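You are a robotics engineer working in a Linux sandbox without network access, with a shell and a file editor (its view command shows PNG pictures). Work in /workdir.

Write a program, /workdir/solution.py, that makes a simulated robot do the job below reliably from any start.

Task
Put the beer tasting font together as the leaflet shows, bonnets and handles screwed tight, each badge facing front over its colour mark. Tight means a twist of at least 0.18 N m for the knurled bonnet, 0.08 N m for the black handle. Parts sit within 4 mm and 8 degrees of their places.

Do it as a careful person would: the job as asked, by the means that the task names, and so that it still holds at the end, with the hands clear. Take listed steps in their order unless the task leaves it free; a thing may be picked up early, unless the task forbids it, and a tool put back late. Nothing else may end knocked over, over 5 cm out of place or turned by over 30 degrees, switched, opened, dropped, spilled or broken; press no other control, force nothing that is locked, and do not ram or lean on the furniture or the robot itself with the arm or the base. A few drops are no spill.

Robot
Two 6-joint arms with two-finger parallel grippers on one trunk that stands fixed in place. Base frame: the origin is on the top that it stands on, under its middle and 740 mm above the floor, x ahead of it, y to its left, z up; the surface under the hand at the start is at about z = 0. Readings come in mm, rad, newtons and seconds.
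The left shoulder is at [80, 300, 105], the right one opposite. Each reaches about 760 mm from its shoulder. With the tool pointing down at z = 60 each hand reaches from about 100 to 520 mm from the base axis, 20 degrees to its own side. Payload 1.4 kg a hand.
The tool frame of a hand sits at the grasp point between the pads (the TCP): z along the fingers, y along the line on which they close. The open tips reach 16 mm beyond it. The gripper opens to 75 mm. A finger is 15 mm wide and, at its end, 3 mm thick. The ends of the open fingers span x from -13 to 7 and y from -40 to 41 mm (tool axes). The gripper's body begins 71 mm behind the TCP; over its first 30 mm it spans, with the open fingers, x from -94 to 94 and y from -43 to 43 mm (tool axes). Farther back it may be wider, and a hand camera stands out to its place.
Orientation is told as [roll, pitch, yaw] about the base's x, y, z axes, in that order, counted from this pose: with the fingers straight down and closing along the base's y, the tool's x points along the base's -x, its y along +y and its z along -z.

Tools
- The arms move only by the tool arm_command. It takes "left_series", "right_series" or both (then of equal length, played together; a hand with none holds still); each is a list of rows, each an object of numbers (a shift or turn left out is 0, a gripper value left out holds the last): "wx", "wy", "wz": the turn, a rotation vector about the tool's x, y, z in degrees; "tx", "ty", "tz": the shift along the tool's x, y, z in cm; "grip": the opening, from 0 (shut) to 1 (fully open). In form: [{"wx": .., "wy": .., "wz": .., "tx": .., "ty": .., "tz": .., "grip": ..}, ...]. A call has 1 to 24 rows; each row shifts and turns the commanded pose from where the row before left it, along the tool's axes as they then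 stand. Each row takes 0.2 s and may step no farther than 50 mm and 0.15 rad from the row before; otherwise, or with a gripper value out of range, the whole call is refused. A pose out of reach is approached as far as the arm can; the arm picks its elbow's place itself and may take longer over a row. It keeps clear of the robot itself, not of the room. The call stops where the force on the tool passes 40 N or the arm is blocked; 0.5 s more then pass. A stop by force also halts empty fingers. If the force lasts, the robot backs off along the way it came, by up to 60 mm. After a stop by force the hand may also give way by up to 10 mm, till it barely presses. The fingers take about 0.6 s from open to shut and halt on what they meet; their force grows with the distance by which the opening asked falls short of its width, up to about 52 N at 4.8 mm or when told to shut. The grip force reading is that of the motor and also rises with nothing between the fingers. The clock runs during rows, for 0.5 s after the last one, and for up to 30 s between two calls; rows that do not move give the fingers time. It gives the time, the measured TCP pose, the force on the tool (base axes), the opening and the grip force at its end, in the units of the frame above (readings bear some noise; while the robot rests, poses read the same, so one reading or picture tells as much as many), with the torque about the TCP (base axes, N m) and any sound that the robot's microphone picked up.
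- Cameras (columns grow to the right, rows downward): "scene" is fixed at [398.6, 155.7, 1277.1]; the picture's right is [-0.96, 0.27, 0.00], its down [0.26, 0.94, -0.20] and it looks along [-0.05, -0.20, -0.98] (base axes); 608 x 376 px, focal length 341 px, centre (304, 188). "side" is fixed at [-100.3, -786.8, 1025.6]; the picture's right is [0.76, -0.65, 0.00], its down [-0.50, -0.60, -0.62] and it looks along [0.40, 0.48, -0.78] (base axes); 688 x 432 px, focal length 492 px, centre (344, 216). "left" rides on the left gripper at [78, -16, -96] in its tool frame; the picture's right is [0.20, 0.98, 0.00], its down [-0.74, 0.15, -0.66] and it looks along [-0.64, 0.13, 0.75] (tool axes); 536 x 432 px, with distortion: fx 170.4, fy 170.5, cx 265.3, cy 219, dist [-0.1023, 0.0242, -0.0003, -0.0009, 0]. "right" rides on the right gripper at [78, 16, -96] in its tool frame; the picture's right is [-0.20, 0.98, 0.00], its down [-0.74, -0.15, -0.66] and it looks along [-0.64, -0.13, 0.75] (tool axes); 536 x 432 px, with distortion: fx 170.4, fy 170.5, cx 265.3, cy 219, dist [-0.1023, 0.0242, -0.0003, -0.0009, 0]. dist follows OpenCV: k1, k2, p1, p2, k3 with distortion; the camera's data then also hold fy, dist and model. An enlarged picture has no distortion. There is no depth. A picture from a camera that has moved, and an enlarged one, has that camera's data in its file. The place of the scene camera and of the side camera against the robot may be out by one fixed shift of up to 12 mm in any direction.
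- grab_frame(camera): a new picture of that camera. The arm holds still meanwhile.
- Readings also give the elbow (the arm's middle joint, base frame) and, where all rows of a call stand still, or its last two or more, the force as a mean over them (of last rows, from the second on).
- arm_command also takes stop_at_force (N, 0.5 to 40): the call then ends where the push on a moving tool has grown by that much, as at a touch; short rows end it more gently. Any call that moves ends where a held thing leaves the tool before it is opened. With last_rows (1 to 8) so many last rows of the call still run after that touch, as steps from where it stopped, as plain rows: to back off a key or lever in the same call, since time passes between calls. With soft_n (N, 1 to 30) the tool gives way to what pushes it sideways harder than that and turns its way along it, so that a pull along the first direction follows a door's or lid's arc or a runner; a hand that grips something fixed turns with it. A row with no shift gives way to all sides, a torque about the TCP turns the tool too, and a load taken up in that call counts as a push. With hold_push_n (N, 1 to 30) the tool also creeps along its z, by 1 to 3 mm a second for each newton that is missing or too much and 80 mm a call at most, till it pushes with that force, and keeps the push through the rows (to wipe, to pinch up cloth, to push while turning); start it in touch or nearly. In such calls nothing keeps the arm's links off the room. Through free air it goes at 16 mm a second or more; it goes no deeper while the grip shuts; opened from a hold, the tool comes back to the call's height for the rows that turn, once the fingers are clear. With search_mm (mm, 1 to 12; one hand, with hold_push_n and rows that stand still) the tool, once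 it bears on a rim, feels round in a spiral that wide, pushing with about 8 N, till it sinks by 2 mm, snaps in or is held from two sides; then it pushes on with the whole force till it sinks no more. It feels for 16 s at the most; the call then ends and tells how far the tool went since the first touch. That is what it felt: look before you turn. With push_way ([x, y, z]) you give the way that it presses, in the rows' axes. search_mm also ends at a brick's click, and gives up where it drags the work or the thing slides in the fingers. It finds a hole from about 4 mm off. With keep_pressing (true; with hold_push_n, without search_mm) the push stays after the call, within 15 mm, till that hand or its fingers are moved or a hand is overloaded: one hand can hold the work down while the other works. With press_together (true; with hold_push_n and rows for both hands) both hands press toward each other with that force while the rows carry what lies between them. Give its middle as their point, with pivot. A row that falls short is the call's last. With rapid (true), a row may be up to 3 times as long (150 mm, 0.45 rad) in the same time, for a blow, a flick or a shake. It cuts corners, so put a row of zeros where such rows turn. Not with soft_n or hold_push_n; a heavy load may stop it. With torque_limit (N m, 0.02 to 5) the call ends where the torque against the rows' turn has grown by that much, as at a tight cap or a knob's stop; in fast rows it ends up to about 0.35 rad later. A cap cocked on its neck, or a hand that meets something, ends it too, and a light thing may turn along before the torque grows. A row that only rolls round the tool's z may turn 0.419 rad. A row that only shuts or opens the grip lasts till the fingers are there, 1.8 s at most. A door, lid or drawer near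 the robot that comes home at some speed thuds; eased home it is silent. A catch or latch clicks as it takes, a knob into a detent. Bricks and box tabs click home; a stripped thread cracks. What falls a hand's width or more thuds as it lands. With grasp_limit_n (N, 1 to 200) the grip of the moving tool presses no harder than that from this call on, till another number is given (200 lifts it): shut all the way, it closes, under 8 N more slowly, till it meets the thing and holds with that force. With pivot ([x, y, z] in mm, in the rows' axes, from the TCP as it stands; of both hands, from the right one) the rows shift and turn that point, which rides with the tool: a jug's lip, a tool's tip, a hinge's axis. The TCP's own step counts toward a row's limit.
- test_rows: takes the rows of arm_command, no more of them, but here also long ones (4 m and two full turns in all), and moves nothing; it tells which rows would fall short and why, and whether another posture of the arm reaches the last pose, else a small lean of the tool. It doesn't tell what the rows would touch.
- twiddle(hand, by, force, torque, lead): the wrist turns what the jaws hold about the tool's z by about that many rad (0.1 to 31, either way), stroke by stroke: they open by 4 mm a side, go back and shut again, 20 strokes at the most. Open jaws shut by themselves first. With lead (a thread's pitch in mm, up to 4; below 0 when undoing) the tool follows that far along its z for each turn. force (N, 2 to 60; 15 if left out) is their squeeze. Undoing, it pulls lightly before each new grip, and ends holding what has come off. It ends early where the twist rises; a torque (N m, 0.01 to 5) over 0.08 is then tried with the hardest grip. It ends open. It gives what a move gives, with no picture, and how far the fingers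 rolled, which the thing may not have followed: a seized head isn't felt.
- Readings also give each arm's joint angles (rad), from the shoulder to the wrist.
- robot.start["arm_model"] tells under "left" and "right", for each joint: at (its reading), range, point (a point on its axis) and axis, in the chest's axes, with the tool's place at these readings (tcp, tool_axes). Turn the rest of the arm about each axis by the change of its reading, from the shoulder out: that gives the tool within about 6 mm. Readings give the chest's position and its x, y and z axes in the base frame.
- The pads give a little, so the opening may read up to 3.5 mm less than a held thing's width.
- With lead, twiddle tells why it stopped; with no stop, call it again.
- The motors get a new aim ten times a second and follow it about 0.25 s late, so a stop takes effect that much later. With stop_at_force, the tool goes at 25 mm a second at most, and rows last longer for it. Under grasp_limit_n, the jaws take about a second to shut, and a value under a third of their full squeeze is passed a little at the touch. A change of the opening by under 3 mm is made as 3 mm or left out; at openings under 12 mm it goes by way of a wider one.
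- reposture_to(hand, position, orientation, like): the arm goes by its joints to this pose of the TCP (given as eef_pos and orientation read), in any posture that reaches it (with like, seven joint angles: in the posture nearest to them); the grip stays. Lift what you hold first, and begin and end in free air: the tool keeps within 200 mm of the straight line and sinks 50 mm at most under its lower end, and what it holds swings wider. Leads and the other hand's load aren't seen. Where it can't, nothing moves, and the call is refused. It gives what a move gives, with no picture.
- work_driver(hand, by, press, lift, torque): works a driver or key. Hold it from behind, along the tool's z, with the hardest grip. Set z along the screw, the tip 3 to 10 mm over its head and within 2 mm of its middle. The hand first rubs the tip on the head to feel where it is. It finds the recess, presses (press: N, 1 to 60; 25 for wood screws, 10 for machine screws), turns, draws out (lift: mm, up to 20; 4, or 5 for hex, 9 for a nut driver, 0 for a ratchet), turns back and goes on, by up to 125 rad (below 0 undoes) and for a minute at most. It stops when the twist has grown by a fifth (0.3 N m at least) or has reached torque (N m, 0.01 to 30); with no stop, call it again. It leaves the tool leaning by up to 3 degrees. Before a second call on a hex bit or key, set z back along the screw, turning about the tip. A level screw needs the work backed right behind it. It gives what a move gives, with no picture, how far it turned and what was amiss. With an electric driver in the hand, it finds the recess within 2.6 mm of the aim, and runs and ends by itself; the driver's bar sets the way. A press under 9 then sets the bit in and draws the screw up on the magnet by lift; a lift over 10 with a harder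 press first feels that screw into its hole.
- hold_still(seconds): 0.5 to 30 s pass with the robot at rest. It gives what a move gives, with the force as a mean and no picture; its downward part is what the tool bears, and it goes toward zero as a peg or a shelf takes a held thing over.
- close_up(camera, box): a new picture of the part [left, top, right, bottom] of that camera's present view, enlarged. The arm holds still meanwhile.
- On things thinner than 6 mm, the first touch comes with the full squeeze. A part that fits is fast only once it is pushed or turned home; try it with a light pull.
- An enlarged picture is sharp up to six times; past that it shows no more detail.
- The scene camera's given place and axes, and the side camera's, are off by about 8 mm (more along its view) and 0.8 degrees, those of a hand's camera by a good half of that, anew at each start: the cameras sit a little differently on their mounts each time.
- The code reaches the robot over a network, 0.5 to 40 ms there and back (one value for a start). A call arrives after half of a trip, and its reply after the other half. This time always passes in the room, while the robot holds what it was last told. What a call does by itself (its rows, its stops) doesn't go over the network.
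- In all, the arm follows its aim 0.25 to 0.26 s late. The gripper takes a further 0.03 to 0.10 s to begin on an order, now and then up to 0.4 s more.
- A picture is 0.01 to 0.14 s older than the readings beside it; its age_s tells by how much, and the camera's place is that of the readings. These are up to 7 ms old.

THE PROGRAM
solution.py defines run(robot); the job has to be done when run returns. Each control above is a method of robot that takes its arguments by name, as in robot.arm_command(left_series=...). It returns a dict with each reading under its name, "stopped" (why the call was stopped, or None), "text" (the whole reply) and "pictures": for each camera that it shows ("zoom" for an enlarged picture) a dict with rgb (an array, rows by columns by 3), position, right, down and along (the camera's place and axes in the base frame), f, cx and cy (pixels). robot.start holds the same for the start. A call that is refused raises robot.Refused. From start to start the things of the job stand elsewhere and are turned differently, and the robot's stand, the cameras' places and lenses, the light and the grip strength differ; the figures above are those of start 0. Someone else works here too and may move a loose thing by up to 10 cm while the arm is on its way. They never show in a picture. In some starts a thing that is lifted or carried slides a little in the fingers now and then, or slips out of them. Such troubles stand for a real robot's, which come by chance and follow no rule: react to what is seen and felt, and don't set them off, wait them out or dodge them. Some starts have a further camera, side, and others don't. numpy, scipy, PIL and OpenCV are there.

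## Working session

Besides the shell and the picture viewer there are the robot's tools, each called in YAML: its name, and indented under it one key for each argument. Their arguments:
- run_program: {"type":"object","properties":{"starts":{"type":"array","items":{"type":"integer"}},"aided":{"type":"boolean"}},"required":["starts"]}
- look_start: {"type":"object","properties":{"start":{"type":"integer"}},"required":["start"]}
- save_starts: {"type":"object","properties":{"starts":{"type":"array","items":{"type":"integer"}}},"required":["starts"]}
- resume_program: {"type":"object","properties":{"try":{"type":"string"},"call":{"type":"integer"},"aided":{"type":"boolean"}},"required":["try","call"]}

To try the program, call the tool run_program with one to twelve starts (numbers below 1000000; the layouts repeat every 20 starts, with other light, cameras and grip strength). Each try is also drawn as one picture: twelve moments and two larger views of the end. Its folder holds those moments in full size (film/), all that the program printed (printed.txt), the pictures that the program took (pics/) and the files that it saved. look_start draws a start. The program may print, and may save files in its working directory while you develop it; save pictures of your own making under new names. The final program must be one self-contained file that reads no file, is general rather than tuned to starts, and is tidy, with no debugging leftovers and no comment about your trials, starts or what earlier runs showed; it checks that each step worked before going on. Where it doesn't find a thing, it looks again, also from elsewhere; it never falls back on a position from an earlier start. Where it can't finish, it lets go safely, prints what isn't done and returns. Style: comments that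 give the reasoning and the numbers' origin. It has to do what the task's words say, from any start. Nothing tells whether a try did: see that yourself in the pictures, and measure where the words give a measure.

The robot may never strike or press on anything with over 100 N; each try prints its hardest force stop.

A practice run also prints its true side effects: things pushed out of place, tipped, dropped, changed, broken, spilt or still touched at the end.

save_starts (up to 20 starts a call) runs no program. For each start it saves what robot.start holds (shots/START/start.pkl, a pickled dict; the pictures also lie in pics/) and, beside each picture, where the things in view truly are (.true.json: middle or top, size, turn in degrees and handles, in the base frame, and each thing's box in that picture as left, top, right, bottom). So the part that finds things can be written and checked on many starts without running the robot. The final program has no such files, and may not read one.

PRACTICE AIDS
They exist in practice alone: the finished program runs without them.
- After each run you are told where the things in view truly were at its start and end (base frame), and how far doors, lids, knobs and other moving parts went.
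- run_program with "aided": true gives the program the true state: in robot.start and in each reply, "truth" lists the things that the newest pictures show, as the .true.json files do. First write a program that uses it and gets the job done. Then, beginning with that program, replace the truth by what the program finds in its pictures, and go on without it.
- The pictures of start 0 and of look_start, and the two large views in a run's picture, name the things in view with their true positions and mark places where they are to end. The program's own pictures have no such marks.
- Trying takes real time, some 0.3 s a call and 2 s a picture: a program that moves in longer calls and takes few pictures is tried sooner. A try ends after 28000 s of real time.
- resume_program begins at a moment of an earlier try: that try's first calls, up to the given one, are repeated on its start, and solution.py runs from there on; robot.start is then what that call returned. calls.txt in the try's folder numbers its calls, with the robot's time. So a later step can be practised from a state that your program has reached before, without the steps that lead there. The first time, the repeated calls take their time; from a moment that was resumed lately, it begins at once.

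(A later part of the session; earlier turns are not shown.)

```bash
cd /workdir; cat src/a_geom.py src/b_vision.py
```

```text
import functools
import itertools
import math

import cv2
import numpy as np
from scipy.spatial import ConvexHull
from scipy.spatial.transform import Rotation

DEG = math.pi / 180
X, Y, Z = np.eye(3)


class Failed(Exception):
    """A step could not be done; the message says which."""


class Lost(Failed):
    """The part is not where it was believed to be, and has to be looked for."""


# ======================================================================== geometry
# Poses are 4 x 4 matrices in mm. A twist is a shift followed by a rotation vector.

def pose(R=np.eye(3), p=(0, 0, 0)):
    T = np.eye(4)
    T[:3, :3], T[:3, 3] = R, p
    return T


def shift(x=0., y=0., z=0.):
    return pose(p=(x, y, z))


def rotation(vector):
    return cv2.Rodrigues(np.asarray(vector, float))[0]


def turn(axis, angle):
    return pose(rotation(np.asarray(axis) * angle))


def rotvec(R):
    sine = np.array([R[2, 1] - R[1, 2], R[0, 2] - R[2, 0], R[1, 0] - R[0, 1]]) / 2
    size, cosine = np.linalg.norm(sine), (R[0, 0] + R[1, 1] + R[2, 2] - 1) / 2
    if size < 1e-6:
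        return sine if cosine > 0 else cv2.Rodrigues(np.array(R[:3, :3]))[0].ravel()
    return sine * math.atan2(size, cosine) / size


def twist(x):
    return pose(rotation(x[3:]), x[:3])


def untwist(T):
    return np.r_[T[:3, 3], rotvec(T)]


def inv(T):
    return pose(T[:3, :3].T, -T[:3, :3].T @ T[:3, 3])


def apply(T, points):
    return np.asarray(points, float) @ T[:3, :3].T + T[:3, 3]


def adjoint(T):
    """Carries a small twist from the frame T into the frame that T is given in."""
    A = np.kron(np.eye(2), T[:3, :3])
    A[:3, 3:] = np.cross(T[:3, 3], T[:3, :3].T).T
    return A


def unit(v):
    v = np.asarray(v, float)
    return v / np.maximum(np.linalg.norm(v, axis=-1, keepdims=True), 1e-12)


def across(u):
    a = unit(np.cross(u, Y if abs(u[1]) < .9 else X))
    return a, np.cross(u, a)


def flat(x, y, yaw=0., z=0.):
    return shift(x, y, z) @ turn(Z, yaw)


def yaw_of(T):
    return math.atan2(T[1, 0], T[0, 0])


def lean_of(T):
    return math.acos(np.clip(T[2, 2], -1, 1))


def between(A, B, share):
    return pose(A[:3, :3] @ rotation(share * rotvec(inv(A) @ B)),
                A[:3, 3] + share * (B[:3, 3] - A[:3, 3]))


def apart(A, B):
    """Distance and angle between two poses."""
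    return np.linalg.norm(A[:3, 3] - B[:3, 3]), np.linalg.norm(rotvec(inv(A) @ B))


def spread(*sigmas):
    return np.diag(np.square(np.hstack(sigmas)))


def lattice(*axes):
    """All combinations of steps; an axis is (reach, step), or 0 to stay put."""
    steps = [np.arange(-round(a[0] / a[1]), round(a[0] / a[1]) + 1) * a[1] if a else [0.]
             for a in axes]
    return np.stack(np.meshgrid(*steps, indexing='ij'), -1).reshape(-1, len(axes)).astype(float)


# ======================================================================== kinematics
# Link lengths and joint ranges are those of robot.start["arm_model"], in a chain that
# points straight up at zero: yaw, three pitch joints, a sideways joint and the roll.

SIDE = {'left': 1, 'right': -1}
FINGERS_DOWN = pose(np.diag([-1., 1., -1.]))
JOINT_AXES = np.array([Z, Y, Y, Y, X, Z])
LINKS = np.array([[20, 0, 0], [0, 0, 264], [-60, 0, 245], [0, 0, 74], [0, 0, 0], [44, 0, 166.3]])
# The elbow's lower bound keeps the arm 0.25 rad short of stretched, where it is unsteady.
JOINT_RANGE = np.array([[-2.5, 2.5], [-1.536, 2.059], [.49, 3.054],
                        [-1.536, 1.536], [-1.536, 1.536], [-2.059, 2.059]])

JOINT_LEVERS = np.array([480, 480, 380, 240, 170, 100])     # mm that the hand moves per rad


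def arm_base(hand):
    return np.array([60., 300. * SIDE[hand], 105.])


def pointing(position, heading=0., tilt=0.):
    """Tool pose with the fingers swung up from straight down by tilt, toward heading."""
    return flat(*position[:2], heading, position[2]) @ turn(Y, -tilt) @ FINGERS_DOWN


def chain(hand, q):
    """A point on each joint's axis, the axes, and the tool's pose."""
    R, p, points, axes = np.eye(3), arm_base(hand), [], []
    for angle, axis, link in zip(q, JOINT_AXES, LINKS):
        points.append(p)
        axes.append(R @ axis)
        R = R @ rotation(axis * angle)
        p = p + R @ link
    return np.array(points), np.array(axes), pose(R, p)


def solve_joints(hand, T):
    """Elbow-up joint angles for a tool pose; out of reach, the elbow comes out straight."""
    R = T[:3, :3]
    wrist = T[:3, 3] - R @ LINKS[5] - arm_base(hand)
    q0 = math.atan2(wrist[1], wrist[0])
    R = rotation(-q0 * Z) @ R
    q4 = -math.asin(min(max(R[1, 2], -1), 1))
    pitch = math.atan2(R[0, 2], R[2, 2]) % (2 * math.pi)
    rest = rotation(-q4 * X) @ rotation(-pitch * Y) @ R
    out = math.hypot(wrist[0], wrist[1]) - LINKS[0, 0] - LINKS[3, 2] * math.sin(pitch)
    up = wrist[2] - LINKS[3, 2] * math.cos(pitch)
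    upper, fore = LINKS[1, 2], math.hypot(LINKS[2, 0], LINKS[2, 2])
    bend = math.acos(min(max((out ** 2 + up ** 2 - upper ** 2 - fore ** 2) / (2 * upper * fore), -1), 1))
    q1 = math.atan2(out, up) - math.atan2(fore * math.sin(bend), upper + fore * math.cos(bend))
    q2 = bend + math.atan2(-LINKS[2, 0], LINKS[2, 2])
    return np.array([q0, q1, q2, pitch - q1 - q2, q4, math.atan2(rest[1, 0], rest[0, 0])])


def joint_room(q):
    """How far (rad) the joint nearest to an end of its range is from it."""
    return min((q - JOINT_RANGE[:, 0]).min(), (JOINT_RANGE[:, 1] - q).min())


def gravity_torques(points, axes, T):
    """Rough load on each joint (N m), from masses guessed by the links' sizes."""
    centres = np.array([(points[1] + points[2]) / 2, (points[2] + points[3]) / 2, points[4],
                        points[4] + 35 * axes[5], apply(T, [-40, 0, -90])])
    weights = np.triu(np.ones((6, 5)), -1) * [1.2, .9, .45, .4, .65] * 9.81e-3
    arms = centres[None] - points[:, None]
    return (weights * (arms[..., 0] * axes[:, None, 1] - arms[..., 1] * axes[:, None, 0])).sum(1)


# ======================================================================== solids
# Things are modelled by a few solids. Each can list the edges that it shows to an eye, tell
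# which sight lines it blocks, and give its distance from points. Its "look" weighs red, green
# and blue so that the sum rises from the background to the solid; ANY takes any contrast.

ANY, DARK, WHITE, WARM = (0., 0., 0.), (-1 / 3,) * 3, (0., 0., 1.), (1., 0., -1.)
FLAT_END, NO_END = 'flat', None


def samples(length, gap):
    count = int(np.clip(length / gap, 1, 120))
    return (np.arange(count) + .5) / count


class Solid:
    """edges() yields points, tangent, outward direction and the number of faces seen there:
    one on an outline, two on a crease. A weight of 0 marks a solid that is not looked for."""

    def __init__(self, look=ANY, weight=1.):
        self.look, self.weight = look, weight

    def hides(self, eye, sights):
        return np.zeros(len(sights), bool)

    def distance(self, points):
        return np.full(len(points), np.inf)

    def measures(self, picture, T, blockers):
        """What it tells other than by edges: offsets (mm), and how they go with a twist."""
        return ()


class Hull(Solid):
    """The convex hull of some corners, grown by a margin. It only blocks the view."""

    def __init__(self, corners, margin=0.):
        super().__init__(weight=0)
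        planes = np.unique(ConvexHull(corners).equations.round(5), axis=0)
        self.normals, self.offsets = planes[:, :3], planes[:, 3] - margin

    def hides(self, eye, sights):
        rate = sights @ self.normals.T
        t = -(self.normals @ eye + self.offsets) / np.where(rate == 0, 1e-9, rate)
        return np.where(rate < 0, t, 0).max(1) < np.where(rate >= 0, t, 1).min(1).clip(max=1)

    def distance(self, points):
        return (points @ self.normals.T + self.offsets).max(1)


class Box(Solid):
    """With face (an outward normal), only the rim of that face is looked for; and only the
    edges that run along the given axes."""

    def __init__(self, corner, opposite, look=ANY, weight=1., face=None, axes=(0, 1, 2)):
        super().__init__(look, weight)
        self.lo, self.hi = np.minimum(corner, opposite) * 1., np.maximum(corner, opposite) * 1.
        self.face, self.axes = face, axes

    def edges(self, eye, gap):
        for a, sb, sc in itertools.product(self.axes, (-1, 1), (-1, 1)):
            along, n1, n2 = np.eye(3)[[a, a - 1, a - 2]] * [[1], [sb], [sc]]
            if self.face is not None and (n1 + n2) @ self.face < .5:
                continue
            start, length = np.where(n1 + n2 > 0, self.hi, self.lo), (self.hi - self.lo)[a]
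            points = start + np.outer(samples(length, gap(start + along * length / 2)) * length, along)
            if self.face is None:
                yield points, along, n1 + n2, int((eye - start) @ n1 > 0) + int((eye - start) @ n2 > 0)
            else:
                yield points, along, n1 + n2 - self.face, int((eye - start) @ self.face > 0)

    def hides(self, eye, sights):
        sights = np.where(sights == 0, 1e-9, sights)
        a, b = (self.lo - eye) / sights, (self.hi - eye) / sights
        return np.minimum(a, b).max(1).clip(min=0) < np.maximum(a, b).min(1).clip(max=1)

    def distance(self, points):
        d = np.maximum(self.lo - points, points - self.hi)
        return np.linalg.norm(np.maximum(d, 0), axis=1) + np.minimum(d.max(1), 0)


class Rod(Solid):
    """A cylinder or cone from a to b. An end is FLAT_END, NO_END (its rim is not looked for)
    or, on a rounded shape, the slope (radius per length) of the cone that carries on."""

    def __init__(self, a, b, r0, r1=None, look=ANY, weight=1., ends=(FLAT_END, FLAT_END), sides=True):
        super().__init__(look, weight)
        self.a, self.b = np.array(a, float), np.array(b, float)
        self.length, self.axis = np.linalg.norm(self.b - self.a), unit(self.b - self.a)
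        self.r0, self.r1, self.ends, self.sides = r0, r0 if r1 is None else r1, ends, sides
        self.slope, self.plane = (self.r1 - r0) / self.length, np.array(across(self.axis))

    def edges(self, eye, gap):
        u = self.axis
        for end, centre, r, way in zip(self.ends, (self.a, self.b), (self.r0, self.r1), (-1, 1)):
            if end is not NO_END:
                radial, tangent = circle(self.plane, r, gap(centre))
                points = centre + r * radial
                this = unit(radial - self.slope * u)
                beyond = way * u if end == FLAT_END else unit(radial - end * u)
                faces = (((eye - points) * this).sum(1) > 0) * 1 + (((eye - points) * beyond).sum(1) > 0)
                yield points, tangent, this + beyond, faces if end == FLAT_END else faces % 2
        height = (eye - self.a) @ u
        out = eye - self.a - height * u
        cosine = (self.r0 + self.slope * height) / max(np.linalg.norm(out), 1e-6)
        if self.sides and abs(cosine) < 1:
            for way in (-1, 1):
                radial = cosine * unit(out) + way * math.sqrt(1 - cosine ** 2) * (unit(out) @ self.plane[0] * self.plane[1] - unit(out) @ self.plane[1] * self.plane[0])
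                along, t = u + self.slope * radial, samples(self.length, gap((self.a + self.b) / 2))
                yield self.a + self.r0 * radial + np.outer(t * self.length, along), unit(along), radial, 1

    def hides(self, eye, sights):
        height, rise = (eye - self.a) @ self.axis, sights @ self.axis
        out, drift = self.plane @ (eye - self.a), sights @ self.plane.T
        ends = np.array([[-height], [self.length - height]]) / np.where(rise == 0, 1e-9, rise)
        t0, t1 = ends.min(0).clip(min=0), ends.max(0).clip(max=1)
        r = self.r0 + self.slope * height - .3
        a = (drift ** 2).sum(1) - (self.slope * rise) ** 2
        b, c = drift @ out - r * self.slope * rise, out @ out - r * r
        t = np.array([t0, t1, np.clip(-b / np.where(a == 0, 1e-9, a), t0, t1)])
        return (t0 < t1) & (((a * t + 2 * b) * t + c).min(0) < 0)

    def distance(self, points):
        height = (points - self.a) @ self.axis
        out = (np.linalg.norm((points - self.a) @ self.plane.T, axis=1)
               - self.r0 - self.slope * np.clip(height, 0, self.length))
        height = np.maximum(-height, height - self.length)
        return np.hypot(np.maximum(out, 0), np.maximum(height, 0)) + np.minimum(np.maximum(out, height), 0)


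class Ball(Solid):
    def __init__(self, centre, r, look=ANY, weight=1.):
        super().__init__(look, weight)
        self.centre, self.r = np.array(centre, float), r

    def edges(self, eye, gap):
        u, cosine = unit(eye - self.centre), min(self.r / np.linalg.norm(eye - self.centre), .99)
        radial, tangent = circle(np.array(across(u)), self.r, gap(self.centre))
        yield self.centre + self.r * (cosine * u + math.sqrt(1 - cosine ** 2) * radial), tangent, radial, 1

    def hides(self, eye, sights):
        t = np.clip(sights @ (self.centre - eye) / (sights ** 2).sum(1), 0, 1)
        return np.linalg.norm(eye + t[:, None] * sights - self.centre, axis=1) < self.r - .3

    def distance(self, points):
        return np.linalg.norm(points - self.centre, axis=1) - self.r


class Ring(Solid):
    """The rim of a round patch or hole on a face with this normal."""

    def __init__(self, centre, normal, r, look=ANY, weight=1.):
        super().__init__(look, weight)
        self.centre, self.normal, self.r = np.array(centre, float), normal, r

    def edges(self, eye, gap):
        radial, tangent = circle(np.array(across(self.normal)), self.r, gap(self.centre))
        yield self.centre + self.r * radial, tangent, radial, int((eye - self.centre) @ self.normal > 0)


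class Line(Solid):
    def __init__(self, a, b, outward, look=ANY, weight=1.):
        super().__init__(look, weight)
        self.a, self.b, self.outward = np.array(a, float), np.array(b, float), np.array(outward, float)

    def edges(self, eye, gap):
        t = samples(np.linalg.norm(self.b - self.a), gap((self.a + self.b) / 2))
        yield self.a + np.outer(t, self.b - self.a), unit(self.b - self.a), self.outward, 1


class Slots(Solid):
    """Slots along x, from -reach to reach, in a face at height z. Where their stripes stop
    tells the lengthwise position, which chrome's many glinting edges leave in doubt."""

    def __init__(self, reach, z, pitch, count):
        super().__init__(weight=0)
        self.reach, self.z, self.ys = reach, z, np.arange(0, count * pitch, .5) - count * pitch / 2
        self.wave = np.hanning(len(self.ys)) * np.exp(2j * math.pi * self.ys / pitch) * 4 / len(self.ys)

    def measures(self, picture, T, blockers):
        xs, eye = self.reach + np.arange(-32, 32, .5), picture.C[:3, 3]
        for end in (-1, 1):
            points = apply(T, np.stack(np.broadcast_arrays(end * xs, self.ys[:, None], self.z), -1))
            local, sights = apply(inv(picture.C), points), (points[::22, 22:-22:6] - eye).reshape(-1, 3)
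            if not picture.shows(local).all() or np.any([t.hides(eye, sights) for t in blockers], 0).mean() > .15:
                continue
            rgb = cv2.remap(picture.blurred(.7), picture.pixels(local).astype(np.float32), None, cv2.INTER_LINEAR)
            grey = np.log(rgb.mean(2) + 30)
            # Stripes over 10 mm, against none over the next 10. A true end gives 0.15 to 0.7.
            steps = np.convolve(np.abs(self.wave @ (grey - grey.mean(0))), np.repeat((-1.5, 1), 20) / 20, 'valid')
            if steps.max() > .13:
                point = np.array([end * self.reach, 0, self.z])
                sight = point - apply(inv(T), eye)
                rate = X - Z * sight[0] / sight[2]
                yield end * (xs[steps.argmax() + 20] - self.reach), np.r_[rate, np.cross(point, rate)]


def circle(plane, r, gap):
    t = samples(2 * math.pi * r, gap) * 2 * math.pi
    cos, sin = np.cos(t), np.sin(t)
    return np.column_stack([cos, sin]) @ plane, np.column_stack([-sin, cos]) @ plane


def upright(x, y, z0, z1, r0, r1=None, **how):
    return Rod((x, y, z0), (x, y, z1), r0, r1, **how)


def turned(profile, **how):
    """A rounded convex shape about z, from (height, radius) pairs, flat on top."""
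    slopes = [(b[1] - a[1]) / (b[0] - a[0]) for a, b in zip(profile, profile[1:])]
    return [upright(0, 0, a[0], b[0], a[1], b[1], ends=(NO_END, end), **how)
            for a, b, end in zip(profile, profile[1:], slopes[1:] + [-99.])]


class Thing:
    """Solids with a pose T, all within radius of the point middle (in the thing's axes).
    doubt is the covariance of the twist by which T may be wrong."""

    kind = board = None

    def __init__(self, name, solids, middle, radius, T=None):
        self.name, self.solids, self.middle, self.radius, self.T = name, solids, middle, radius, T
        self.doubt = np.zeros((6, 6))

    def centre(self):
        return apply(self.T, self.middle)

    def distance(self, points):
        local = apply(inv(self.T), points)
        return np.min([solid.distance(local) for solid in self.solids], 0)

    def hides(self, eye, sights):
        hidden = np.zeros(len(sights), bool)
        near = np.flatnonzero(Ball(self.centre(), self.radius).hides(eye, sights))
        if len(near):
            eye, sights = apply(inv(self.T), eye), sights[near] @ self.T[:3, :3]
            hidden[near] = np.any([s.hides(eye, sights) for s in self.solids], 0)
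        return hidden


# ======================================================================== edge fitting

class Picture:
    """A picture with its lens and the pose C of its camera (x right, y down, z ahead)."""

    def __init__(self, data, C=None):
        self.rgb, self.f, self.dist = data['rgb'], data['f'], data.get('dist')
        self.scale = np.array([data['f'], data.get('fy') or data['f']])
        # The given centre counts from the picture's corner, arrays from the first pixel's middle.
        self.centre = np.array([data['cx'], data['cy']]) - .5
        self.size = np.array(self.rgb.shape[1::-1])
        axes = np.column_stack([data['right'], data['down'], data['along']])
        self.C = pose(rotation(rotvec(axes)), data['position']) if C is None else C
        self.cache = {}

    def pixels(self, points):
        """Pixels of points that are given in the camera's axes."""
        xy = points[..., :2] / np.maximum(points[..., 2:], 1e-3)
        if self.dist is not None:
            k1, k2, p1, p2, k3 = self.dist
            r2 = np.minimum((xy ** 2).sum(-1, keepdims=True), 6.)
            xy = xy * (1 + r2 * (k1 + r2 * (k2 + r2 * k3)) + 2 * xy @ [[p2], [p1]]) + r2 * [p2, p1]
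        return self.centre + self.scale * xy

    def shows(self, points, border=3):
        uv = self.pixels(points)
        return (((uv > border) & (uv < self.size - 1 - border)).all(-1)
                & (np.hypot(points[..., 0], points[..., 1]) < 2.4 * points[..., 2]))

    def blurred(self, sigma):
        if sigma not in self.cache:
            self.cache[sigma] = cv2.GaussianBlur(self.rgb.astype(np.float32), (0, 0), sigma)
        return self.cache[sigma]

    def gradients(self, sigma):
        """Colour gradients relative to the brightness, so that the light does not matter."""
        if ('gradients', sigma) not in self.cache:
            image = self.blurred(sigma)
            gain = sigma / (image.mean(2, keepdims=True) + 30)
            self.cache['gradients', sigma] = np.stack([np.gradient(image, axis=k) * gain for k in (1, 0)], 2)
        return self.cache['gradients', sigma]


FINE_REACH = 4.     # mrad: half a millimetre at the fingers, about how true the models are
# Columns of a table of edge points.
POINT, TANGENT, OUTWARD, LOOK, WEIGHT, SOLID = slice(0, 3), slice(3, 6), slice(6, 9), slice(9, 12), 12, 13


def seen_edges(picture, solids, T, blockers=(), spacing=5):
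    """Edge points, spacing pixels apart, that solids at the pose T show in the picture."""
    to_camera = inv(picture.C) @ T
    eye, tables = inv(to_camera)[:3, 3], [np.zeros((0, 14))]

    def gap(point):
        return spacing * math.dist(point, eye) / picture.f

    for k, solid in enumerate(solids):
        for points, tangent, outward, faces in solid.edges(eye, gap) if solid.weight else ():
            e = np.zeros((len(points), 14))
            e[:, POINT], e[:, TANGENT], e[:, OUTWARD], e[:, WEIGHT], e[:, SOLID] = points, tangent, outward, faces, k
            e[e[:, WEIGHT] == 1, LOOK] = solid.look
            e[:, WEIGHT] = solid.weight * np.array([0, 1, .5])[e[:, WEIGHT].astype(int)]
            tables.append(e)
    e = np.concatenate(tables)
    e = e[(e[:, WEIGHT] > 0) & picture.shows(apply(to_camera, e[:, POINT]))]
    # Sight lines stop 0.6 mm short, or a face that merely ends at an edge would hide it.
    sights = e[:, POINT] - eye - .6 * unit(e[:, POINT] - eye)
    hidden = np.zeros(len(e), bool)
    for k, solid in enumerate(solids):
        hidden |= solid.hides(eye, sights) & (e[:, SOLID] != k)
    for thing in blockers:
        hidden |= thing.hides(picture.C[:3, 3], sights @ T[:3, :3].T)
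    return e[~hidden]


def edge_pixels(picture, e, to_camera):
    """Pixel, inward normal and tangent of each edge point."""
    uv, ahead, outside = (picture.pixels(apply(to_camera, e[:, POINT] + .2 * step))
                          for step in (0, e[:, TANGENT], e[:, OUTWARD]))
    tangent = unit(ahead - uv)
    normal = tangent[:, ::-1] * [-1, 1]
    return uv, normal * np.where((normal * (outside - uv)).sum(1) > 0, -1, 1)[:, None], tangent


def edge_rates(picture, e, to_camera, uv, normal):
    """Pixels that each edge point moves along its normal, per unit of a twist of the model."""
    moved = picture.pixels(apply(to_camera, e[:, None, POINT] + .01 * np.eye(3)))
    rate = ((moved - uv[:, None]) * normal[:, None]).sum(2) / .01
    return np.hstack([rate, np.cross(e[:, POINT], rate)])


def edge_candidates(picture, uv, normal, tangent, look, reach):
    """Offset along the normal and relative contrast of the three best edges near each point."""
    step, image = max(.5, reach / 16), picture.blurred(round(max(.7, reach / 8), 1))
    d = np.arange(-reach - 2 * step, reach + 2.5 * step, step)
    line = uv[:, None] + d[:, None] * normal[:, None]
    profile = sum(cv2.remap(image, (line + side * max(step, 1) * tangent[:, None]).astype(np.float32), None,
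                            cv2.INTER_LINEAR, borderMode=cv2.BORDER_REPLICATE) for side in (-1.3, 0, 1.3)) / 3
    slope = (profile[:, 2:] - profile[:, :-2]) / (2 * step)
    strength = np.where(look.any(1)[:, None], (slope * look[:, None]).sum(2), np.linalg.norm(slope, axis=2) / 1.7)
    a, b, c = strength[:, :-2], strength[:, 1:-1], strength[:, 2:]
    contrast = np.where((b >= a) & (b > c), b / (profile[:, 2:-2].mean(2) + 30), 0)
    offset = d[2:-2] + step * .5 * (a - c) / np.minimum(a - 2 * b + c, -1e-6)
    best = np.argsort(-contrast, 1)[:, :3]
    return np.take_along_axis(offset, best, 1), np.take_along_axis(contrast, best, 1)


class Fit:
    """Moves a model from the pose T by the twist x that lays its edges on the pictures'.

    views pairs each picture with the model's solids, and prior is the covariance of x. reaches
    are the shrinking distances (mrad of view) within which edges are sought. hits counts the
    edge points found and score is their share. all_round is that share with all sides of the
    outline counting alike, so that two parallel lines do not pass for a pin."""

    def __init__(self, views, T, prior, reaches, blockers=(), start=None):
        self.x = np.zeros(6) if start is None else np.array(start, float)
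        self.T, self.cov = T @ twist(self.x), prior
        stiffness = np.linalg.inv(prior)
        for k, reach in enumerate(reaches):
            if k in (0, len(reaches) // 2):
                edges = [(p, seen_edges(p, solids, self.T, blockers)) for p, solids in views]
            found = [self._search(p, e, reach) for p, e in edges if len(e) > 2]
            if not found:
                self.score = self.all_round = self.hits = 0.
                return
            self._step(*map(np.concatenate, zip(*found)), stiffness)
            self.T = T @ twist(self.x)

    def _search(self, picture, e, reach):
        to_camera, reach = inv(picture.C) @ self.T, max(1.5, reach * picture.f / 1000)
        uv, normal, tangent = edge_pixels(picture, e, to_camera)
        side = np.round(np.arctan2(*normal.T) * 4 / math.pi).astype(int) % 8
        return (edge_rates(picture, e, to_camera, uv, normal), e[:, WEIGHT], np.full(len(e), reach), side,
                *edge_candidates(picture, uv, normal, tangent, e[:, LOOK], reach))

    def _step(self, J, weight, reach, side, offsets, contrasts, stiffness):
        """Robust least squares, in which each point takes its likeliest candidate anew.
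        A contrast of 0.008 is the cameras' grain; from 0.05 on an edge is plain."""
        d, rows = np.zeros(6), np.arange(len(J))
        for width in np.outer((.6, .6, .3, .3, .3, .3), reach):
            errors = offsets - (J @ d)[:, None]
            pick = (np.minimum(contrasts, .12) * np.exp(-.5 * (errors / width[:, None]) ** 2)).argmax(1)
            error, contrast = errors[rows, pick], contrasts[rows, pick] - .008
            w = weight * np.clip(contrast / .04, 0, 1) / (4 * width * (1 + (error / width) ** 2)) ** 2
            self.cov = np.linalg.inv(J.T @ (J * w[:, None]) + stiffness)
            d = self.cov @ (J.T @ (offsets[rows, pick] * w) - stiffness @ self.x)
        self.x = untwist(twist(self.x) @ twist(d))
        found = np.clip(contrast / .02, 0, 1) * np.exp(-.5 * (error / np.maximum(.7, reach / 3)) ** 2)
        self.hits = weight @ found
        self.score = self.hits / weight.sum()
        evened = weight / (np.bincount(side, weight)[side] + .03 * weight.sum())
        self.all_round = evened @ found / evened.sum()

    def heed(self, measures):
        """Takes in further measures, each good to 1.3 mm."""
        d = np.zeros(6)
        for offset, rate in measures:
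            gain = self.cov @ rate / (rate @ self.cov @ rate + 1.3 ** 2)
            d, self.cov = d + gain * (offset - rate @ d), self.cov - np.outer(gain, rate @ self.cov)
        self.x, self.T = untwist(twist(self.x) @ twist(d)), self.T @ twist(d)


def search(views, T, prior, blockers=(), budget=3000, keep=3):
    """The best Fit, begun from those of many trial poses whose edges match best.

    The trials fill the prior out to 2.7 sigma, most densely where the pictures change most, and
    3 mm at least, by which the play in a joint can shift the view. A narrow picture joins the
    trials only if no wider one from its camera is there."""
    root, seen = np.linalg.cholesky(prior + spread([1.2] * 3, [0] * 3)), []
    for picture, solids in views:
        if not any(p.C is picture.C and p.f < picture.f for p, _ in views):
            e = seen_edges(picture, solids, T, blockers)
            e = e[np.linspace(0, len(e) - 1, min(len(e), 200)).astype(int)]
            if len(e) > 4:
                uv, normal, _ = edge_pixels(picture, e, inv(picture.C) @ T)
                seen.append((picture, e, normal, edge_rates(picture, e, inv(picture.C) @ T, uv, normal)))
    if not seen:
        return Fit(views, T, prior, (FINE_REACH,), blockers)
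    rates = np.concatenate([rate * 1000 / picture.f for picture, _, _, rate in seen]) @ root
    squares, ways = np.linalg.eigh(rates.T @ rates / len(rates))
    motion, step = np.sqrt(squares.clip(min=1e-9)), max(3., 1500 / max(p.f for p, *_ in seen))
    while np.prod(2 * np.floor(2.7 * motion / step) + 1) > 2 * budget:
        step *= 1.1
    trials = lattice(*[(math.floor(2.7 * m / step), 1) for m in motion])
    trials = trials[np.linalg.norm(trials * step / motion, axis=1) < 2.9]
    twists = (trials * step / motion) @ (root @ ways).T
    scores = sum(edge_scores(*view[:3], T, twists, step) for view in seen)
    reaches = np.geomspace(2.5 * step, FINE_REACH, 6)
    fits = [Fit(views, T, prior, reaches, blockers)] if keep > 2 else []
    while len(fits) < keep and np.isfinite(scores.max()):
        fits.append(Fit(views, T, prior, reaches, blockers, twists[scores.argmax()]))
        scores[np.abs(trials - trials[scores.argmax()]).max(1) < 2] = -np.inf
    best = max(fits, key=lambda fit: fit.hits - .5 * fit.x @ np.linalg.solve(prior, fit.x))
    best.heed([m for p, solids in views for solid in solids for m in solid.measures(p, best.T, blockers)])
    return best


def edge_scores(picture, e, normal, T, twists, step):
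    """For each twist, the contrast across the edge points, in a picture blurred to the step."""
    gradients = picture.gradients(round(max(1., .7 * step * picture.f / 1000), 1))
    scores = []
    for some in np.array_split(twists, len(twists) // 1000 + 1):
        moved = e[:, POINT] @ Rotation.from_rotvec(some[:, 3:]).as_matrix().transpose(0, 2, 1) + some[:, None, :3]
        uv = picture.pixels(apply(inv(picture.C) @ T, moved)).round().astype(int)
        inside = uv.clip(0, picture.size - 1)
        slope = np.einsum('hnij,ni->hnj', gradients[inside[..., 1], inside[..., 0]], normal)
        strength = np.where(e[:, LOOK].any(1), (slope * e[:, LOOK]).sum(2), .5 * np.abs(slope.mean(2)))
        scores.append((strength.clip(-.03, .1) * (inside == uv).all(2)) @ e[:, WEIGHT])
    return np.concatenate(scores)
```

```bash
cd /workdir; cat src/c_models.py src/d_hand.py
```

```text
# ======================================================================== the things
# Sizes come from fitting these solids to hand-camera pictures from many sides.
# The font's origin is on the table under its column; x points from the taps to the column.

TAP_X, TAP_PITCH, TAP_TOP, SOCKET_TOP = -89.9, 95., 197.7, 214.7
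PLATE_TOP, FENCE_X, TRAY_X, BOARD_TOP = 8.2, -81.2, -109.2, 10.
BRIGHT = (1 / 3,) * 3
COLOURS = {'yellow': (0., 1., -1.), 'blue': (-1., 0., 1.), 'red': (1., -1., 0.)}


def font_model():
    solids = [Box((-194.4, -149, 0), (52.9, 149, PLATE_TOP), weight=.5),
              Box((FENCE_X, -141.8, PLATE_TOP), (-75.9, 141.8, 17.3), DARK),
              upright(0, 0, 22, 169.9, 27.2, look=WARM, ends=(NO_END, NO_END)),
              upright(0, 0, PLATE_TOP, 13.2, 43.4, look=WARM, weight=.5, sides=False),
              Rod((0, -132, 169.9), (0, 132, 169.9), 26.4, look=WARM)]
    solids += [Box((-132.5, s * 136.75, PLATE_TOP), (FENCE_X, s * 141.8, 17.3), DARK) for s in (-1, 1)]
    for y in (TAP_PITCH, 0, -TAP_PITCH):
        solids += [Box((-7.45, y - 14.45, 192), (7.45, y + 14.45, SOCKET_TOP), DARK),
                   Box((-7.75, y - 12.15, 200.6), (-7.45, y + 12.15, 212.1), BRIGHT, face=-X),
                   upright(TAP_X, y, 184, TAP_TOP, 11.05, ends=(NO_END, FLAT_END)),
                   upright(TAP_X, y, 154, 184, 13.5, ends=(NO_END, NO_END)),
                   Rod((TAP_X, y, 166.2), (-33, y, 166.2), 7.9, weight=.5, ends=(NO_END, NO_END)),
                   Rod((-33, y, 166.2), (-15, y, 166.2), 15, weight=0),
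                   upright(-111.5, y, 112, 141, 6, weight=.5, ends=(FLAT_END, NO_END)),
                   Rod((-111.5, y, 141), (-100, y, 160.7), 6, weight=.3, ends=(NO_END, NO_END))]
    return Thing('font', solids, (-70, 0, 100), 230)


def parts_board_model():
    solids = [Box((-109.2, -64.2, 0), (109.2, 64.2, BOARD_TOP), WARM), Box((-100, -60, BOARD_TOP), (100, -30, 21.2))]
    solids += [upright(x, 0, BOARD_TOP, 18, 7.2, look=DARK, weight=.3, ends=(NO_END, NO_END)) for x in (-75, 0, 75)]
    return Thing('parts board', solids, (0, 0, 10), 130)


def handle_board_model():
    solids = [Box((-109.4, -64.4, 0), (109.4, 64.4, BOARD_TOP), WARM)]
    solids += [Box((x - 7.55, -42.35, BOARD_TOP), (x + 7.55, -13.65, 25.8)) for x in (-75, 0, 75)]
    return Thing('handle board', solids, (0, 0, 10), 130)


def leaflet_model(width):
    """A card, 297 mm high, that leans back by 30 degrees on a stand. It faces -x."""
    corners = np.array([(0, 1, 0), (0, -1, 0), (148, -1, 257), (148, 1, 257)]) * [1, width / 2, 1]
    rim = [Line(a, b, (a + b) / 2 - corners.mean(0), BRIGHT) for a, b in zip(corners, np.roll(corners, 1, 0))]
    return Thing('leaflet', rim + [Hull(np.vstack([corners, corners[:2] + 200 * X]), -1)], (90, 0, 110), 290)


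def part_model(kind, colour=None):
    """A part's origin is the middle of its foot. A badge faces -x; tray and grid lie along x."""
    if kind == 'pin':
        # Chrome mirrors its surroundings along the outline, so the rims count for more.
        foot = dict(ends=(FLAT_END, NO_END))
        solids = [upright(0, 0, 0, 14, 3, **foot), Ball((0, 0, 19.7), 6.8, weight=.7),
                  upright(0, 0, 25.4, 50, 3.9, weight=.7, **foot), upright(0, 0, 50, 64.3, 3.95, **foot),
                  upright(0, 0, 64.3, 66, 3.95, 2.9, weight=2.)]
    elif kind == 'washer':
        # White, but in the hand's shade it is darker than what lies behind it.
        solids = [upright(0, 0, 0, 5, 10.45), Ring((0, 0, 5), Z, 4.8, weight=.5)]
    elif kind == 'bonnet':
        solids = [upright(0, 0, 0, 15.9, 15.6), Ring((0, 0, 15.9), Z, 4.8, DARK), Ring((0, 0, 0), -Z, 11.5)]
    elif kind == 'handle':
        solids = [upright(0, 0, 0, 15.7, 9.2, look=WARM)]
        solids += turned([(15.7, 9.2), (64.5, 13.25), (71, 12.05), (74.3, 5)], look=DARK)
    elif kind == 'badge':
        ink = {'yellow': DARK, None: ANY}.get(colour, BRIGHT)
        solids = [Rod((-.2, 0, 47), (4, 0, 47), 29, look=DARK, ends=(NO_END, FLAT_END)),
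                  Rod((-3.6, 0, 47), (-.2, 0, 47), 28.8, look=COLOURS.get(colour, ANY)),
                  Ring((-3.6, 0, 47), -X, 25.3, ink), Box((-3.5, -11, 0), (3.5, 11, 20), DARK, .5)]
    elif kind == 'tray':
        solids = [Box((-134.5, -27.7, 0), (134.5, 27.7, 21.5), DARK)]
    else:
        solids = [Box((-134.8, -27.8, 6.2), (134.8, 27.8, 13.8), axes=(0,)), Slots(123, 13.8, 8.9, 5),
                  Box((-123, -20.3, 13.8), (123, 20.3, 13.81), DARK, face=Z, axes=(0,))]
    height, radius = {'pin': (66, 35), 'washer': (5, 12), 'bonnet': (16, 19), 'handle': (75, 40),
                      'badge': (76, 42), 'tray': (22, 140), 'grid': (14, 140)}[kind]
    part = Thing(f'{colour} {kind}' if colour else kind, solids, (0, 0, height / 2), radius)
    part.kind, part.colour, part.height = kind, colour, height
    return part


# Where the parts belong on their boards: kind, y and z. They come in threes, 75 mm apart in x.
STORED = {'parts board': (('pin', -45, BOARD_TOP), ('washer', 0, 18), ('bonnet', 44.5, BOARD_TOP)),
          'handle board': (('handle', 45, BOARD_TOP), ('badge', -28, BOARD_TOP))}


# ======================================================================== the hand's shape
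# Tool axes; y counts from a pad's face. Measured in pictures of the gripper: each finger is a
# triangle with a straight edge on the camera's side and a long wing on the other.

FINGER = np.array([[7, 0, 16], [-6, 0, 16], [7, 3.4, 16], [-6, 3.4, 16], [14, 0, -66],
                   [13, 26, -52], [13, 26, -70], [-50, 0, -38], [-50, 12, -38], [-50, 20, -70], [-50, 0, -70]])
WING = np.array([[x, y, z] for x, z in ((-50, -38), (-50, -70), (-90, -63), (-90, -70)) for y in (0, 14)])
PAD_CORNER = np.array([7., 0., 16.])
FULL_WIDTH = 75.


def hand_solids(width, margin):
    fingers = [Hull((part + [0, width / 2, 0]) * [1, s, 1], margin) for part in (FINGER, WING) for s in (-1, 1)]
    return fingers + [Box((-94, -46, -64), (14, 46, -110), weight=0), upright(-44, 0, -200, -110, 38, weight=0)]


def finger_edges(width, eye):
    """The fingers' outlines as the hand's camera, at eye, sees them against the table."""
    lines = []
    for s in (-1, 1):
        def line(a, b, outward, weight=1.):
            a, b = ((np.array(p) + [0, width / 2, 0]) * [1, s, 1] for p in (a, b))
            lines.append(Line(a, b, np.array(outward) * [1, s, 1], DARK, weight))

        beside = s * eye[1] - width / 2
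        line((9.7, 8.1, -18.5), (11.6, 19.45, -48), Y)
        for y in (.6, 1.1):
            line((7, y, 16), (7, y + .3, 16), Z, 2.)
        if beside < -5:
            line((7.1, 3.5, 13.5), (9.4, 6.85, -13.5), Y)
            if width > 10:
                line((-6.2, -.3, 14), (-50.5, 2.2, -38), -Y)
        elif beside > 5 and width > 10:
            line((7, -.75, 14), (15.3, 2.4, -48), -Y)
    return lines


def hand_balls(width, eye):
    """Points with radii that cover the hand and its camera, for keeping clear of things."""
    balls = []
    for z in (16, 8, 0, -10, -20, -30, -40, -50, -60, -68):
        wing, edge = np.interp(-z, [-16, 38, 52, 63], [-6, -50, -64, -90]), np.interp(-z, [-16, 68], [7, 14])
        thick = np.interp(-z, [-16, 16, 52], [3.4, 7.5, 26])
        for x in np.linspace(wing, edge, int((edge - wing) / 11) + 2):
            outside = min(thick, np.interp(x, [-90, -50, 13], [14, 20, 26]))
            balls += [(x, s * (width / 2 + y), z, 0) for s in (-1, 1) for y in (0, outside)]
    balls += [(x, y, -84, 13) for x in np.linspace(-80, 0, 6) for y in (-31, -10, 10, 31)]
    balls += [(-88, y, -67, 8) for y in (-24, -12, 0, 12, 24)]
    balls += [(-44, 0, z, r) for z, r in ((-112, 34), (-140, 36), (-166, 42))]
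    lens = eye + [7, 0, -9]
    balls += [(*lens, 30)] + [(*(lens + t * ([-13, 0, -122] - lens)), 14) for t in (.35, .55, .75)]
    return np.array(balls)


def find_mount(pictures, widths, nominal):
    """The camera's pose in the tool's axes, from pictures of the fingers at several openings.
    It is within 13 mm and about half a degree of the nominal one."""
    for picture in pictures:
        picture.C = nominal.copy()
    views = [(p, finger_edges(w, nominal[:3, 3])) for p, w in zip(pictures, widths)]
    fit = search(views, np.eye(4), spread([5.5] * 3, [.003] * 3))
    return inv(fit.T) @ nominal, fit.score


# ======================================================================== the arm's errors

class Doubts:
    """The covariance of a Kalman filter over the errors of both arms and both boards."""

    SLOTS = {'left': slice(0, 30), 'right': slice(30, 60), 'parts board': slice(60, 66), 'handle board': slice(66, 72)}

    def __init__(self):
        self.cov = np.zeros((72, 72))

    def renew(self, name, cov, keep=0.):
        """Of name's errors the share keep stays, and new ones with this covariance are added."""
        shares = np.ones(72)
        shares[self.SLOTS[name]] = keep
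        self.cov *= np.outer(shares, shares)
        self.cov[self.SLOTS[name], self.SLOTS[name]] += cov

    def learn(self, rate, prior, fit):
        """A fit found the twist rate @ errors + others, of covariance prior. Returns the errors."""
        gain = self.cov @ rate.T @ np.linalg.inv(prior)
        self.cov -= gain @ (prior - fit.cov) @ gain.T
        return {name: gain[slot] @ fit.x for name, slot in self.SLOTS.items()}


class Posture:
    """Where the tool truly is at given joint readings, learnt from sightings of known things.

    x holds the joints' zero errors, the base's and the tool's offsets, the joints' give under
    gravity, and a rest that holds only near the last sighting. Together they reach 20 mm and
    6 degrees; what is left after a few sightings is about a millimetre."""

    ZERO, BASE, TOOL, GIVE, NEAR = slice(0, 6), slice(6, 12), slice(12, 18), slice(18, 24), slice(24, 30)
    NEAR_SIGMA = (.0015, .0015, .0015, .0025, .0025, .0025)
    BASE_PIVOT = shift(400, 0, 0)

    def __init__(self, hand, doubts):
        self.hand, self.doubts, self.last = hand, doubts, np.zeros(6)
        self.x = np.zeros(30)
        self.x[self.GIVE] = 0, .001, .001, .002, 0, 0
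        doubts.renew(hand, spread((.015, .015, .02, .04, .04, .05), (15, 15, 8, .02, .02, .015),
                                  [1.2] * 3, [.008] * 3, (0, .001, .0015, .005, .005, 0), self.NEAR_SIGMA))

    def nearness(self, q):
        return math.exp(-((q - self.last) ** 2).sum() / .5)

    def bent(self, q):
        load = gravity_torques(*chain(self.hand, q))
        return q + self.x[self.ZERO] + load * self.x[self.GIVE] + self.nearness(q) * self.x[self.NEAR]

    def base(self):
        return self.BASE_PIVOT @ twist(self.x[self.BASE]) @ inv(self.BASE_PIVOT)

    def tool(self, q):
        return self.base() @ chain(self.hand, self.bent(q))[2] @ twist(self.x[self.TOOL])

    def joints(self, T):
        """The readings at which the tool truly is at T."""
        q = want = solve_joints(self.hand, inv(self.base()) @ T @ inv(twist(self.x[self.TOOL])))
        for _ in range(2):
            q = q + want - self.bent(q)
        return q

    def move_to(self, q):
        """Prepares for a sighting at q. Returns the tool's world twist per unit of each error."""
        if not np.array_equal(q, self.last):
            keep = np.ones(30)
            keep[self.NEAR] = self.nearness(q)
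            self.x, self.last = self.x * keep, q
            self.doubts.renew(self.hand, spread([0] * 24, self.NEAR_SIGMA) * (1.05 - keep[-1] ** 2), keep)
        points, axes, T = chain(self.hand, self.bent(q))
        J = adjoint(self.base()) @ np.hstack([np.cross(points, axes), axes]).T
        return np.hstack([J, adjoint(self.BASE_PIVOT), adjoint(self.tool(q)), J * gravity_torques(points, axes, T), J])
```

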